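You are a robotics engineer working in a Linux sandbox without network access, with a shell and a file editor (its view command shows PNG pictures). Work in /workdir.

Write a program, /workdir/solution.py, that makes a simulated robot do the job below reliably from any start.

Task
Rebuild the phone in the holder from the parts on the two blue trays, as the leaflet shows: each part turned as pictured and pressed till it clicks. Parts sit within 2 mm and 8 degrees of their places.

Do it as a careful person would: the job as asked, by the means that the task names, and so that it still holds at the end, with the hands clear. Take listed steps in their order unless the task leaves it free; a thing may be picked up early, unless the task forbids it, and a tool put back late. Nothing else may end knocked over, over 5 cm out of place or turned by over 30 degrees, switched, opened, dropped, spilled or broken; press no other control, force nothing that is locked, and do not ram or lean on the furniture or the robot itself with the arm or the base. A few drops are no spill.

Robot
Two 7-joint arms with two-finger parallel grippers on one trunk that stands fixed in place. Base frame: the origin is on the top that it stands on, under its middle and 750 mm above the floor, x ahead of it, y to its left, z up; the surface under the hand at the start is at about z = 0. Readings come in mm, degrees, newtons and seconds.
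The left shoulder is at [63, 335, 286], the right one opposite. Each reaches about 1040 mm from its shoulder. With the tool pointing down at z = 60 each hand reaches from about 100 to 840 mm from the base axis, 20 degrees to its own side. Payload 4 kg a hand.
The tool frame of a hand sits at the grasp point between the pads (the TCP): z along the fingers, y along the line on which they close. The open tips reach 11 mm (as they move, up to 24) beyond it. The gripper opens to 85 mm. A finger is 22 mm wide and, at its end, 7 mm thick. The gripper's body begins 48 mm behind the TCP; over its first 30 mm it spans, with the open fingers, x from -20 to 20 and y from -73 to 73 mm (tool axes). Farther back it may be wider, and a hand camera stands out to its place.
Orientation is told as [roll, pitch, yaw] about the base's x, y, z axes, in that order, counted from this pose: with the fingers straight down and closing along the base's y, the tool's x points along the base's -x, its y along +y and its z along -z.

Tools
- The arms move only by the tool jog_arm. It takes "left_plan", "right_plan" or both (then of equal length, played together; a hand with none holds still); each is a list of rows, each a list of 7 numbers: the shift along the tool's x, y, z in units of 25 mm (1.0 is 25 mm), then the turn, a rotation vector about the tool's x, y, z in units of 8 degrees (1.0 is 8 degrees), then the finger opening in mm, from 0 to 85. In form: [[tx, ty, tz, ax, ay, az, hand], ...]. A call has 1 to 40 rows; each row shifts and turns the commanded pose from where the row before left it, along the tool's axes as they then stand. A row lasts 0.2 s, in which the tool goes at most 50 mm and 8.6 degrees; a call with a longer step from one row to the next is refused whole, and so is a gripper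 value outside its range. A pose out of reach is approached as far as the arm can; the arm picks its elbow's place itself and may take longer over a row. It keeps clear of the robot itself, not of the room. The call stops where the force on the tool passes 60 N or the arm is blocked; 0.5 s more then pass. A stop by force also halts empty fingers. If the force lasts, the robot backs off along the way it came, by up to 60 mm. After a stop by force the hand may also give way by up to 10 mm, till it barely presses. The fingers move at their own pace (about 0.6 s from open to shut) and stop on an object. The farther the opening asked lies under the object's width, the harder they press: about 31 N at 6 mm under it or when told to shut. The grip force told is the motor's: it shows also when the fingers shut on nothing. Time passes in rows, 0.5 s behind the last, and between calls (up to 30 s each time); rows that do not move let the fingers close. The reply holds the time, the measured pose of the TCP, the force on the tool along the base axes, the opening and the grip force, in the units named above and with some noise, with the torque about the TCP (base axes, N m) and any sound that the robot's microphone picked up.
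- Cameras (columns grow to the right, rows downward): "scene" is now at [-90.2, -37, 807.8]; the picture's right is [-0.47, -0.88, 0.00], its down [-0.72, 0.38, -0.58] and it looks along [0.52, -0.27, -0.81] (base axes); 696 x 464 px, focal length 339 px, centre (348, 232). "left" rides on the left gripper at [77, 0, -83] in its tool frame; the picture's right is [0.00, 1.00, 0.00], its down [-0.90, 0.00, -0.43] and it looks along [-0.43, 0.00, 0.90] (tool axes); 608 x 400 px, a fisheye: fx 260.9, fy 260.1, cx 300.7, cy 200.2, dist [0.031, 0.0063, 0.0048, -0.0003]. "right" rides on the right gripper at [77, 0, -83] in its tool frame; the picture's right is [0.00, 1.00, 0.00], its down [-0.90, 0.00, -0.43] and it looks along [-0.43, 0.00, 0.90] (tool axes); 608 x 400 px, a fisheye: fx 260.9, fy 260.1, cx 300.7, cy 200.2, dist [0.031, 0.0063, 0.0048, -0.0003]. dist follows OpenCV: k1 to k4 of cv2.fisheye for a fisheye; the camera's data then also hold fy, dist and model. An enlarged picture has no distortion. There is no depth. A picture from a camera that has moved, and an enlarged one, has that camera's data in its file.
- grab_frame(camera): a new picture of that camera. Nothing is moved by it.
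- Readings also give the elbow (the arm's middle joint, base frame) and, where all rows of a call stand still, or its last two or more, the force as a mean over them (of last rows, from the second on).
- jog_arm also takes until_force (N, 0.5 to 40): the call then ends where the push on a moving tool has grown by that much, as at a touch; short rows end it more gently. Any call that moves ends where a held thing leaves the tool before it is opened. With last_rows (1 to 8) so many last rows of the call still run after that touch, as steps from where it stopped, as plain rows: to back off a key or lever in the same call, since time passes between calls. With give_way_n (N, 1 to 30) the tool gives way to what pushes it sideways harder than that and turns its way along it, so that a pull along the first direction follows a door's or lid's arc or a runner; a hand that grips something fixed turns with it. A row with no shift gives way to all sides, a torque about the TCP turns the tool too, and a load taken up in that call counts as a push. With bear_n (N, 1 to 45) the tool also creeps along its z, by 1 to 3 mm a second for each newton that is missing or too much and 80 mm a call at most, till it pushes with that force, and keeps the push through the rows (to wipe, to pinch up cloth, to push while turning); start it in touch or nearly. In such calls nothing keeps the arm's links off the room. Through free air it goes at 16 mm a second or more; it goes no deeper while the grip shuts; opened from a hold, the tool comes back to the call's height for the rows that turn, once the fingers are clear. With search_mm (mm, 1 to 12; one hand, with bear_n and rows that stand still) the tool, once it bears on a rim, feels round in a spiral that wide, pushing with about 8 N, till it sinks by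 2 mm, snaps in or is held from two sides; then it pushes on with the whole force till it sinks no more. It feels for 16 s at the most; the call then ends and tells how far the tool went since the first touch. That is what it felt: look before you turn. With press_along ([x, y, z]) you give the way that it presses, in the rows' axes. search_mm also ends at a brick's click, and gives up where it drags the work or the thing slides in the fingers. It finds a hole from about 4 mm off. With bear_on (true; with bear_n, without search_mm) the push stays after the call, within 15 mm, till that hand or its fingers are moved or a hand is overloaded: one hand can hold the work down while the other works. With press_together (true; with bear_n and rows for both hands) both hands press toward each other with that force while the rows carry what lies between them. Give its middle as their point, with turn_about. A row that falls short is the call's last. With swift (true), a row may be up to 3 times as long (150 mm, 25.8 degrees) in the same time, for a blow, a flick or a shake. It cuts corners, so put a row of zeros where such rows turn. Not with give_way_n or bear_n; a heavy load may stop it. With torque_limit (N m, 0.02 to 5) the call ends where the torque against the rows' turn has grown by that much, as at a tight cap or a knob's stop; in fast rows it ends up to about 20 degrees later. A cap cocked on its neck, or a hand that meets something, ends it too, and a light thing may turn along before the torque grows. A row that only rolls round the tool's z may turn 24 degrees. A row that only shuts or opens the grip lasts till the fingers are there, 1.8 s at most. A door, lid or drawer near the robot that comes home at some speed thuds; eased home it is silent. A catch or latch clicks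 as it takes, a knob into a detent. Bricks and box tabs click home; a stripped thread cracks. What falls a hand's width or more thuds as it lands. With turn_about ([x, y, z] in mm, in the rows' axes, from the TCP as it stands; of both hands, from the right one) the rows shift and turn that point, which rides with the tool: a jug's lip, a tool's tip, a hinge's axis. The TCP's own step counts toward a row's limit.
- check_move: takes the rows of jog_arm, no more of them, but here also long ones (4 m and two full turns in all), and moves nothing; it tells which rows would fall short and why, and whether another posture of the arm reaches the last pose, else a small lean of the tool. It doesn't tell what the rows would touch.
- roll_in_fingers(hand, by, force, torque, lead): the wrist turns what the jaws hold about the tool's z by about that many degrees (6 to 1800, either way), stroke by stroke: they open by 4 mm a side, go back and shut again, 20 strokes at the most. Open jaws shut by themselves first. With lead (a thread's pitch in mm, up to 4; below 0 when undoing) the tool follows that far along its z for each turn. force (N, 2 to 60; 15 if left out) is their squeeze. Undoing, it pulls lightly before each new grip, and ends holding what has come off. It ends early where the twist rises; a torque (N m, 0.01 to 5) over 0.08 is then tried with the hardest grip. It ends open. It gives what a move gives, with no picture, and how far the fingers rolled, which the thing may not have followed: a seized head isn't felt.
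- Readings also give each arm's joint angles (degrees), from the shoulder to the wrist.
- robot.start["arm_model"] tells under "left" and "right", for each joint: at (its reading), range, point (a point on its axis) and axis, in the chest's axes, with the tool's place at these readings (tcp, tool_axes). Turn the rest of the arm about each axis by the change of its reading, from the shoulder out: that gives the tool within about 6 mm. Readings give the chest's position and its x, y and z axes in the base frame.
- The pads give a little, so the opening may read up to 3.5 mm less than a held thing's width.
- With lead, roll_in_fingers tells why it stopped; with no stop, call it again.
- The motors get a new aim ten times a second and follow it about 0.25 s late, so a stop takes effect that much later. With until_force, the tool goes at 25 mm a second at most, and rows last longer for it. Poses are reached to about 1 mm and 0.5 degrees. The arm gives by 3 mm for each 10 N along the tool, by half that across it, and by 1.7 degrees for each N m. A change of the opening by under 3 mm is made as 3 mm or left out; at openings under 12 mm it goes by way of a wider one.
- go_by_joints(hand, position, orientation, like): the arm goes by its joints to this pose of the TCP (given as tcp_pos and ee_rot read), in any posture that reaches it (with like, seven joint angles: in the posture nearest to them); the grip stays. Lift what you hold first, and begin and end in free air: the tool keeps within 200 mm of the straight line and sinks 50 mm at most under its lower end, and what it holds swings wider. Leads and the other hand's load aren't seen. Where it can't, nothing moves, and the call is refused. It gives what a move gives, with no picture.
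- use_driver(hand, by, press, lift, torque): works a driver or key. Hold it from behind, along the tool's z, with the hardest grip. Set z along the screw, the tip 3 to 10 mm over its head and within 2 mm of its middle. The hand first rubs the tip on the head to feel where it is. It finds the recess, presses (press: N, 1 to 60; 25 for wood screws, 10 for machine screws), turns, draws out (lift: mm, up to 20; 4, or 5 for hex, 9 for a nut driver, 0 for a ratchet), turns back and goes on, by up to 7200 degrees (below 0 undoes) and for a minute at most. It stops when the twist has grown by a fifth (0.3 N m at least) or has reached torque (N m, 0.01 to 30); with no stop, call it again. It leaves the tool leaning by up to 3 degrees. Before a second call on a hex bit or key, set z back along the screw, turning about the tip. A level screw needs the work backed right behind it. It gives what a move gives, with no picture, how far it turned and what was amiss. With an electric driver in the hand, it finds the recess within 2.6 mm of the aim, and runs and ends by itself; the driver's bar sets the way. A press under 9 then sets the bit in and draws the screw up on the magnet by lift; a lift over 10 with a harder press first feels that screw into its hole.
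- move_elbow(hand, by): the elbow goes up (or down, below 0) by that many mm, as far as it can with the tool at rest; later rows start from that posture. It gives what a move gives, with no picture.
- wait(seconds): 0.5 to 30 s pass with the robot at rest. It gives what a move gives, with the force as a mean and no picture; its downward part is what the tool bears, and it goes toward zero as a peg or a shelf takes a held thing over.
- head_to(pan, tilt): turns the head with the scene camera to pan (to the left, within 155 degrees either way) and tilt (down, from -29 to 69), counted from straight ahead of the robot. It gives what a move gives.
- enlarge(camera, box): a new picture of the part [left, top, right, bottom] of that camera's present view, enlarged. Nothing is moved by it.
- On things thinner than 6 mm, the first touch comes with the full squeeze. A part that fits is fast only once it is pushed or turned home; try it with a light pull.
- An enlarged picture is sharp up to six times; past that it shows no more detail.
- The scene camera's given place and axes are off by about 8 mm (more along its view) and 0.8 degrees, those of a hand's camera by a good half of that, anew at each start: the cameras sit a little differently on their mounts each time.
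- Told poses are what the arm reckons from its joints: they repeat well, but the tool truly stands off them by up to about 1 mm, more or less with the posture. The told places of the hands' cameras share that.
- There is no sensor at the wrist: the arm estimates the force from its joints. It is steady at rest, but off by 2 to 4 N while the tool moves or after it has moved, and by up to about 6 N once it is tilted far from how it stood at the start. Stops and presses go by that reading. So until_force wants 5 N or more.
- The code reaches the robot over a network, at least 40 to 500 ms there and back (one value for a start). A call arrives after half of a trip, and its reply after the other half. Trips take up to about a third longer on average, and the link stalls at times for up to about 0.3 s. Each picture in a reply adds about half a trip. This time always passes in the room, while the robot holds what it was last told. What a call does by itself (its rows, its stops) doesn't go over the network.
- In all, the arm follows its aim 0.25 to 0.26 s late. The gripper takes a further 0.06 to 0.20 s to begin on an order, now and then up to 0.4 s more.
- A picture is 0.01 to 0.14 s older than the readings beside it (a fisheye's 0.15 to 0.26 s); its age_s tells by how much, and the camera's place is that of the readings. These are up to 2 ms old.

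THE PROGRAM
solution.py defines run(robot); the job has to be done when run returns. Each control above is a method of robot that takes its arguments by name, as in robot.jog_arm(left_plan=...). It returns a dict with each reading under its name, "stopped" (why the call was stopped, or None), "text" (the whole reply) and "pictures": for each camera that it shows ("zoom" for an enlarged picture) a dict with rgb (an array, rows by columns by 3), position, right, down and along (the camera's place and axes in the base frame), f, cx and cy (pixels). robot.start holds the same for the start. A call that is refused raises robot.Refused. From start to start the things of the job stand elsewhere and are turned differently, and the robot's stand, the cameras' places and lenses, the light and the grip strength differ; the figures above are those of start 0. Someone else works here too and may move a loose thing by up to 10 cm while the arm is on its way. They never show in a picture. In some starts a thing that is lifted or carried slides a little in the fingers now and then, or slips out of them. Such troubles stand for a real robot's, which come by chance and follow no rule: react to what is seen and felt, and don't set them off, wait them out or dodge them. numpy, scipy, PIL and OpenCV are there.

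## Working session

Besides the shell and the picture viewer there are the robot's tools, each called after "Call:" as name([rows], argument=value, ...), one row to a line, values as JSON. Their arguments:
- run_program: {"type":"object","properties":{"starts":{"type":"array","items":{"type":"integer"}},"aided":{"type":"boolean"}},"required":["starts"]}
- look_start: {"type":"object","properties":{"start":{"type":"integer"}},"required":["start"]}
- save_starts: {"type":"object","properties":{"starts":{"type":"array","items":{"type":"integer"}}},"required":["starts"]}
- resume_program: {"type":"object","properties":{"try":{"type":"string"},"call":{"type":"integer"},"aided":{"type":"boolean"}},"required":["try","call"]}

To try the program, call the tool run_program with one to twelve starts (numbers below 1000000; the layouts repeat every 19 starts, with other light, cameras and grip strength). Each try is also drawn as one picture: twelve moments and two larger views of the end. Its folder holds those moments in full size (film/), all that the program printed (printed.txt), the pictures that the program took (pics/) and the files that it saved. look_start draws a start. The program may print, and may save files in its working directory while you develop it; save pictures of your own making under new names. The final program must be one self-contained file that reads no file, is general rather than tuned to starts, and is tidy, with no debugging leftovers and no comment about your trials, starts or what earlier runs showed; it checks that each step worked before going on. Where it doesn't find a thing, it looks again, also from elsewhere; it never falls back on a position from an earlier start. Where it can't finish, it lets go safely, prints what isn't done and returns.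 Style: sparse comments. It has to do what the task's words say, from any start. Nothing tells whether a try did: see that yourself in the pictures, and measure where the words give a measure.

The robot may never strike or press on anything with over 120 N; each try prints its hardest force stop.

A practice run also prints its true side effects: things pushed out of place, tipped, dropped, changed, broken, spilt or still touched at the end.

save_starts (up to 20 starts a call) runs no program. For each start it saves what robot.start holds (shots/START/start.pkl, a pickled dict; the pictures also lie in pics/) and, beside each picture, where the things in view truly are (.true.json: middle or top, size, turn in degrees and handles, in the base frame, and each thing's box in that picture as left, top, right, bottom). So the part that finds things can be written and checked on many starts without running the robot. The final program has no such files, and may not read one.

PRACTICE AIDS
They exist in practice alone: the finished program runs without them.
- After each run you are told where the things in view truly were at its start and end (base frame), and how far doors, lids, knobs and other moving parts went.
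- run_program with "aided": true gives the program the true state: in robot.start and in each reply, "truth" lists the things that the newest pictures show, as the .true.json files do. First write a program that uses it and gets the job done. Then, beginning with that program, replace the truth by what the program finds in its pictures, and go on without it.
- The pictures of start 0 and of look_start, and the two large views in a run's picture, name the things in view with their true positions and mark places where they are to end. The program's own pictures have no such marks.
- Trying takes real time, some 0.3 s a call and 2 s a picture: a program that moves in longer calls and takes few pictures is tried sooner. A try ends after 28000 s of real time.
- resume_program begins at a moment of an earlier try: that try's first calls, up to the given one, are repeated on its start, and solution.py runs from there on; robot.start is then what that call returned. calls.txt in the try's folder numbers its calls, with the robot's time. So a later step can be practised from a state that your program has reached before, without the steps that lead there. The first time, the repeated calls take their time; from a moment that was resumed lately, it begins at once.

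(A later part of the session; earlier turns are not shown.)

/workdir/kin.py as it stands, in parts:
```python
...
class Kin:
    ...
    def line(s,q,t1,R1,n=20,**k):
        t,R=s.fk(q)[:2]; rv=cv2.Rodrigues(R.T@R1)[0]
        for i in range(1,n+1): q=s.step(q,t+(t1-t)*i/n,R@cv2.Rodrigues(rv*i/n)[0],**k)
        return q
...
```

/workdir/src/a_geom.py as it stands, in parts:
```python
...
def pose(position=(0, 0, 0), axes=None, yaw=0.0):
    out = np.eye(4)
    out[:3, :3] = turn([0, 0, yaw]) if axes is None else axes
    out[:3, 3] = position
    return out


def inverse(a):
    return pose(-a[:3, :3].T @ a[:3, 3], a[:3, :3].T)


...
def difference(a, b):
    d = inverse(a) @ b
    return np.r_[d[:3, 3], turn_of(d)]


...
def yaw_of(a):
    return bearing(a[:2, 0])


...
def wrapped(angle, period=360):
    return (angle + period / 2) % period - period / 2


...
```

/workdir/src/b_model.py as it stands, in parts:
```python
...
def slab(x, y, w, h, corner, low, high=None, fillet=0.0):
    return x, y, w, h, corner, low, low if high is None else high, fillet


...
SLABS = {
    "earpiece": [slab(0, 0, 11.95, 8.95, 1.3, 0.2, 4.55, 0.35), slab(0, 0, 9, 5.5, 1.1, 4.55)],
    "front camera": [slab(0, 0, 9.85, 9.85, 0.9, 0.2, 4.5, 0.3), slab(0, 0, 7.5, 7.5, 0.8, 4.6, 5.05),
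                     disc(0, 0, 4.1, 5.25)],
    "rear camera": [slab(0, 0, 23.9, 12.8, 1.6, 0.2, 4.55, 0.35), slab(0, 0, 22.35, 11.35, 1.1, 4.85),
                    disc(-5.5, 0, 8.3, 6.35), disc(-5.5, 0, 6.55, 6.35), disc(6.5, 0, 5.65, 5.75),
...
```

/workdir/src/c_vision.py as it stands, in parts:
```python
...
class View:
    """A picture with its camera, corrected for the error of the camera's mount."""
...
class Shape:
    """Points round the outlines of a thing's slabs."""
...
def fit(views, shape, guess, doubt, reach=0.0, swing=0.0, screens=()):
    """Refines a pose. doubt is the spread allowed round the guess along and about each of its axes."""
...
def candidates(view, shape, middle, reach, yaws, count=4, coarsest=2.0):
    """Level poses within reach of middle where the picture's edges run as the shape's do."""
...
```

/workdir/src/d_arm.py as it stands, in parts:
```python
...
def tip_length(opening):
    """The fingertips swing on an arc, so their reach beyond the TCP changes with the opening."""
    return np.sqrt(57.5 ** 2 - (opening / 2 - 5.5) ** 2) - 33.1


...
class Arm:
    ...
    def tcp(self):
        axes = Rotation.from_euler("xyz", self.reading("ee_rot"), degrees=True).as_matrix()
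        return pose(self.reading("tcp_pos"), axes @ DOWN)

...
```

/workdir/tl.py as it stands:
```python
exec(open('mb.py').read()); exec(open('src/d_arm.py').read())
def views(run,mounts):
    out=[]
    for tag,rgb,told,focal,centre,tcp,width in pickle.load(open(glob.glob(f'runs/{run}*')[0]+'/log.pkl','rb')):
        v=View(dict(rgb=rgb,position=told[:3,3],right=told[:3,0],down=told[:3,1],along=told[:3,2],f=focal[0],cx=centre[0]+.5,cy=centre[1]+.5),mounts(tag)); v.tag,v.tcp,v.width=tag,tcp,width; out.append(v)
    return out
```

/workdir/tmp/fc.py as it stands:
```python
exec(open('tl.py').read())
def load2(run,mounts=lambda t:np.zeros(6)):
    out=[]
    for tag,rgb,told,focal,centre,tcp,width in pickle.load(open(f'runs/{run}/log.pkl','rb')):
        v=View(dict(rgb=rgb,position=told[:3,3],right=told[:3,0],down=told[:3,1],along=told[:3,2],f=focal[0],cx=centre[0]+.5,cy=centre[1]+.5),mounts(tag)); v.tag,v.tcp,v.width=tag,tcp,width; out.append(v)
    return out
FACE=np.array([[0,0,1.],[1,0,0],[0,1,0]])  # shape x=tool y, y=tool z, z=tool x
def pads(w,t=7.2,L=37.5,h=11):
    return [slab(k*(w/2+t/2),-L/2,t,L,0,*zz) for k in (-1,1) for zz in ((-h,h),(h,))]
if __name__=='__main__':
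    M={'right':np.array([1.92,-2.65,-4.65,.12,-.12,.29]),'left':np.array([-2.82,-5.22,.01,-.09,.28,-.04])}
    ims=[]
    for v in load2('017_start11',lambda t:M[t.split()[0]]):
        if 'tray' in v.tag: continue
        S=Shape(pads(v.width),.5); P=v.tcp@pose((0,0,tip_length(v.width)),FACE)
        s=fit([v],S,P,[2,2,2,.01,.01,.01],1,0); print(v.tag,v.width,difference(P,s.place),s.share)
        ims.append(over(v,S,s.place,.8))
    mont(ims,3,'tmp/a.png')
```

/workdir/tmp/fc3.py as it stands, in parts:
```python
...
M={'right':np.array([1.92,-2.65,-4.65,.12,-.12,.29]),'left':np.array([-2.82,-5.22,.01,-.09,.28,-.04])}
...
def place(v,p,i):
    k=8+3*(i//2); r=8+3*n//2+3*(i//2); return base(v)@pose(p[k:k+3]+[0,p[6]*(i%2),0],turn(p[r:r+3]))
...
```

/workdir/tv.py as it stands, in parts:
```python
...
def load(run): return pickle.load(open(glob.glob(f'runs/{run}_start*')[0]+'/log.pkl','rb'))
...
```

```bash
cd /workdir; cat > tmp/sv.py <<'E'
__name__='x'
exec(open('tmp/fc.py').read())
import json,time
PADS=Shape([s for k in (-1,1) for s in (slab(k*46.35,-19.6,6.7,34.4,0,-11,11),slab(k*47.15,-19.6,5.1,34.4,0,11.01))],.5)
def calib(v):
    P=v.tcp@pose((0,0,tip_length(85)),FACE); v.camera=inverse(P)@v.told
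    g=sorted((candidates(v,PADS,np.array([0,0,z]),22,[0],1,.5)[0] for z in np.arange(-12,12.1,.75)),key=lambda t:-t[0])[:4]
    s=max((fit([v],PADS,t[1],[5,5,5,.4,.4,.4],1,0) for t in g),key=lambda s:s.share)
    return difference(v.camera,inverse(s.place)@v.camera),s.share
def truth(k):
    T={}
    for c in ('scene','left','right'):
        for t in json.load(open(f'shots/{k%19}/pics/000_{c}.true.json'))['things']: T[t['name']]=t
    return T
D={}
for k in (11,0,1,18,24,29):
    V=load2(f'017_start{k}'); M={}
    for v in V:
        if '85' in v.tag: M[v.tag.split()[0]],sh=calib(v); print(k,v.tag,M[v.tag.split()[0]],round(sh,2))
    D[k]=([v for v in load2(f'017_start{k}',lambda t:M[t.split()[0]]) if 'tray' in v.tag],truth(k))
pickle.dump({k:([v.__dict__ for v in d[0]],d[1]) for k,d in D.items()},open('tmp/survey.pkl','wb'))
E
python tmp/sv.py
cat > tmp/sv2.py <<'E'
exec(open('tl.py').read()); import time
def mk(d): v=View.__new__(View); v.__dict__=d; return v
D={k:([mk(v) for v in d[0]],d[1]) for k,d in pickle.load(open('tmp/survey.pkl','rb')).items()}
BIG=('main board','slim battery','flex strip','board cover','teal back cover')
PER={'earpiece':180,'front camera':90,'shield can':180,'vibration motor':1,'sim reader':180,'flex strip':180,'port bracket':180,'board cover':180}
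if __name__=='__main__':
  for n in SLABS:
    S=Shape(SLABS[n],.5); t0=time.time(); line=[]
    for k,(V,T) in D.items():
        v=V[-1] if n in BIG else V[0]; mid=np.r_[np.mean([T[m]['centre'][:2] for m in SLABS if (m in BIG)==(n in BIG)],0),13]
        c=candidates(v,S,mid,130,np.arange(0,PER.get(n,360),6),4); row=[]
        for sc,p in c:
            s=fit([v],S,p,[5,5,3,.01,.01,5],1.5,4)
            ok=np.linalg.norm(s.place[:2,3]-T[n]['centre'][:2])<9 and (n[0]=='v' or abs(wrapped(yaw_of(s.place)-T[n]['yaw'],PER.get(n,360)))<6)
            row.append(f"{'*' if ok else ''}{sc*100:.0f}/{s.share*100:.0f}")
        line.append(' '.join(row))
    print(n,round((time.time()-t0)/6,2),' | '.join(line))
E
python tmp/sv2.py
```

```text
11 left 85 [-2.33 -5.2   0.07 -0.11  0.28 -0.11] 0.93
11 right 85 [ 2.9  -1.93 -4.94  0.59 -0.03  0.24] 0.9
0 left 85 [ -1.14  -1.02 -12.77   0.35  -0.19  -0.25] 0.96
0 right 85 [ 3.35 -3.55  4.74 -0.05 -0.31 -0.06] 0.94
1 left 85 [-0.74  5.79 -8.49  0.23 -0.56 -0.51] 0.95
1 right 85 [ 0.63  1.04  7.86  0.38 -0.12  0.22] 0.89
18 left 85 [ 1.15 -1.84 -9.65 -0.24  0.06 -0.29] 0.96
18 right 85 [ 1.14 -5.3  -1.77  0.37 -0.55 -0.35] 0.86
24 left 85 [ 2.63  5.68 -8.4   0.52 -0.   -0.05] 0.92
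24 right 85 [-1.27 -1.29 -4.55  0.25 -0.08  0.12] 0.92
29 left 85 [ 1.27 -0.86 -8.84  0.05  0.1   0.34] 0.96
29 right 85 [-5.44 -1.37  1.99  0.31  0.19  0.36] 0.92
earpiece 1.41 *43/76 38/72 37/54 37/61 | *43/89 37/68 35/56 35/41 | *47/92 34/58 34/56 34/53 | *44/86 36/68 35/60 35/48 | *49/83 35/53 35/58 34/62 | *45/80 39/74 36/56 36/42
front camera 0.95 *45/75 41/57 38/62 36/51 | *46/82 41/59 39/67 35/66 | *45/82 41/64 38/61 36/62 | *46/81 39/57 38/53 35/42 | *47/77 40/56 36/50 35/56 | *48/82 40/60 38/50 35/60
rear camera 1.55 39/55 38/59 30/27 27/44 | *40/62 34/57 29/31 28/38 | *42/61 37/57 30/40 30/29 | *39/57 36/54 29/30 28/47 | *41/55 40/54 31/42 29/26 | *39/55 37/56 30/30 29/44
main board 0.53 *37/71 29/44 25/37 20/30 | *40/69 31/38 27/39 19/26 | *37/73 28/31 20/31 19/31 | *39/66 30/47 21/32 20/30 | *40/74 29/37 26/34 21/29 | *41/68 26/31 22/30 22/28
shield can 0.73 *39/55 34/41 31/57 28/62 | *37/57 30/55 30/50 29/60 | *38/56 33/51 31/50 26/46 | *40/50 31/55 31/49 27/37 | *39/58 32/45 32/57 28/56 | *40/52 31/43 29/46 28/60
charging board 1.09 *38/66 31/51 30/48 27/46 | *36/65 31/50 31/36 28/38 | *36/62 33/40 28/43 28/39 | *40/66 32/52 27/33 27/37 | *37/51 34/47 29/45 26/41 | *39/64 28/35 27/50 27/47
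loudspeaker 1.32 *47/84 31/50 30/51 29/53 | *50/89 33/58 31/58 31/57 | *49/83 32/48 32/47 30/49 | *48/85 30/55 29/42 29/45 | *50/80 32/45 31/51 29/33 | *51/88 34/45 32/58 29/55
vibration motor 0.22 *48/75 41/49 40/59 39/54 | *49/76 44/51 39/73 39/53 | *50/79 44/50 41/76 37/50 | *46/74 43/52 43/45 39/56 | *50/74 43/49 42/74 37/60 | *47/75 42/47 41/48 37/60
sim reader 0.78 *36/75 34/69 29/47 26/31 | *36/83 36/64 29/34 29/51 | *40/81 35/64 32/52 30/27 | *37/82 33/66 27/39 25/39 | *40/69 34/63 32/46 31/30 | *38/84 34/71 28/34 27/36
slim battery 0.43 *40/75 28/25 26/35 25/31 | *44/81 30/35 25/56 24/33 | *46/90 23/44 23/38 23/50 | *45/79 29/29 27/49 27/63 | *46/75 34/43 27/54 26/45 | *44/85 25/42 24/36 24/44
flex strip 0.25 *47/79 33/44 32/54 30/53 | *45/95 38/48 35/45 35/44 | *49/87 38/53 38/53 34/48 | *44/79 30/52 30/52 29/45 | *50/91 32/42 30/30 30/50 | *50/80 32/51 29/40 29/35
port bracket 0.69 *52/96 33/61 27/39 26/61 | *50/95 33/52 32/66 32/51 | *52/97 35/58 33/60 32/60 | *45/94 34/57 33/59 32/58 | *52/97 36/60 35/51 34/54 | *52/96 35/51 34/55 32/62
board cover 0.34 *40/89 27/44 21/29 19/47 | *39/88 28/52 23/30 19/35 | *38/78 27/57 18/43 18/23 | *40/90 30/57 24/39 20/30 | *41/92 28/57 24/23 20/50 | *39/80 29/52 21/43 20/27
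teal back cover 0.6 *48/79 33/59 25/47 25/40 | *47/88 31/43 24/55 22/54 | *55/85 26/53 26/50 24/49 | *45/86 31/50 25/41 24/45 | *54/90 34/47 29/45 25/35 | *54/80 25/31 25/42 25/50
```

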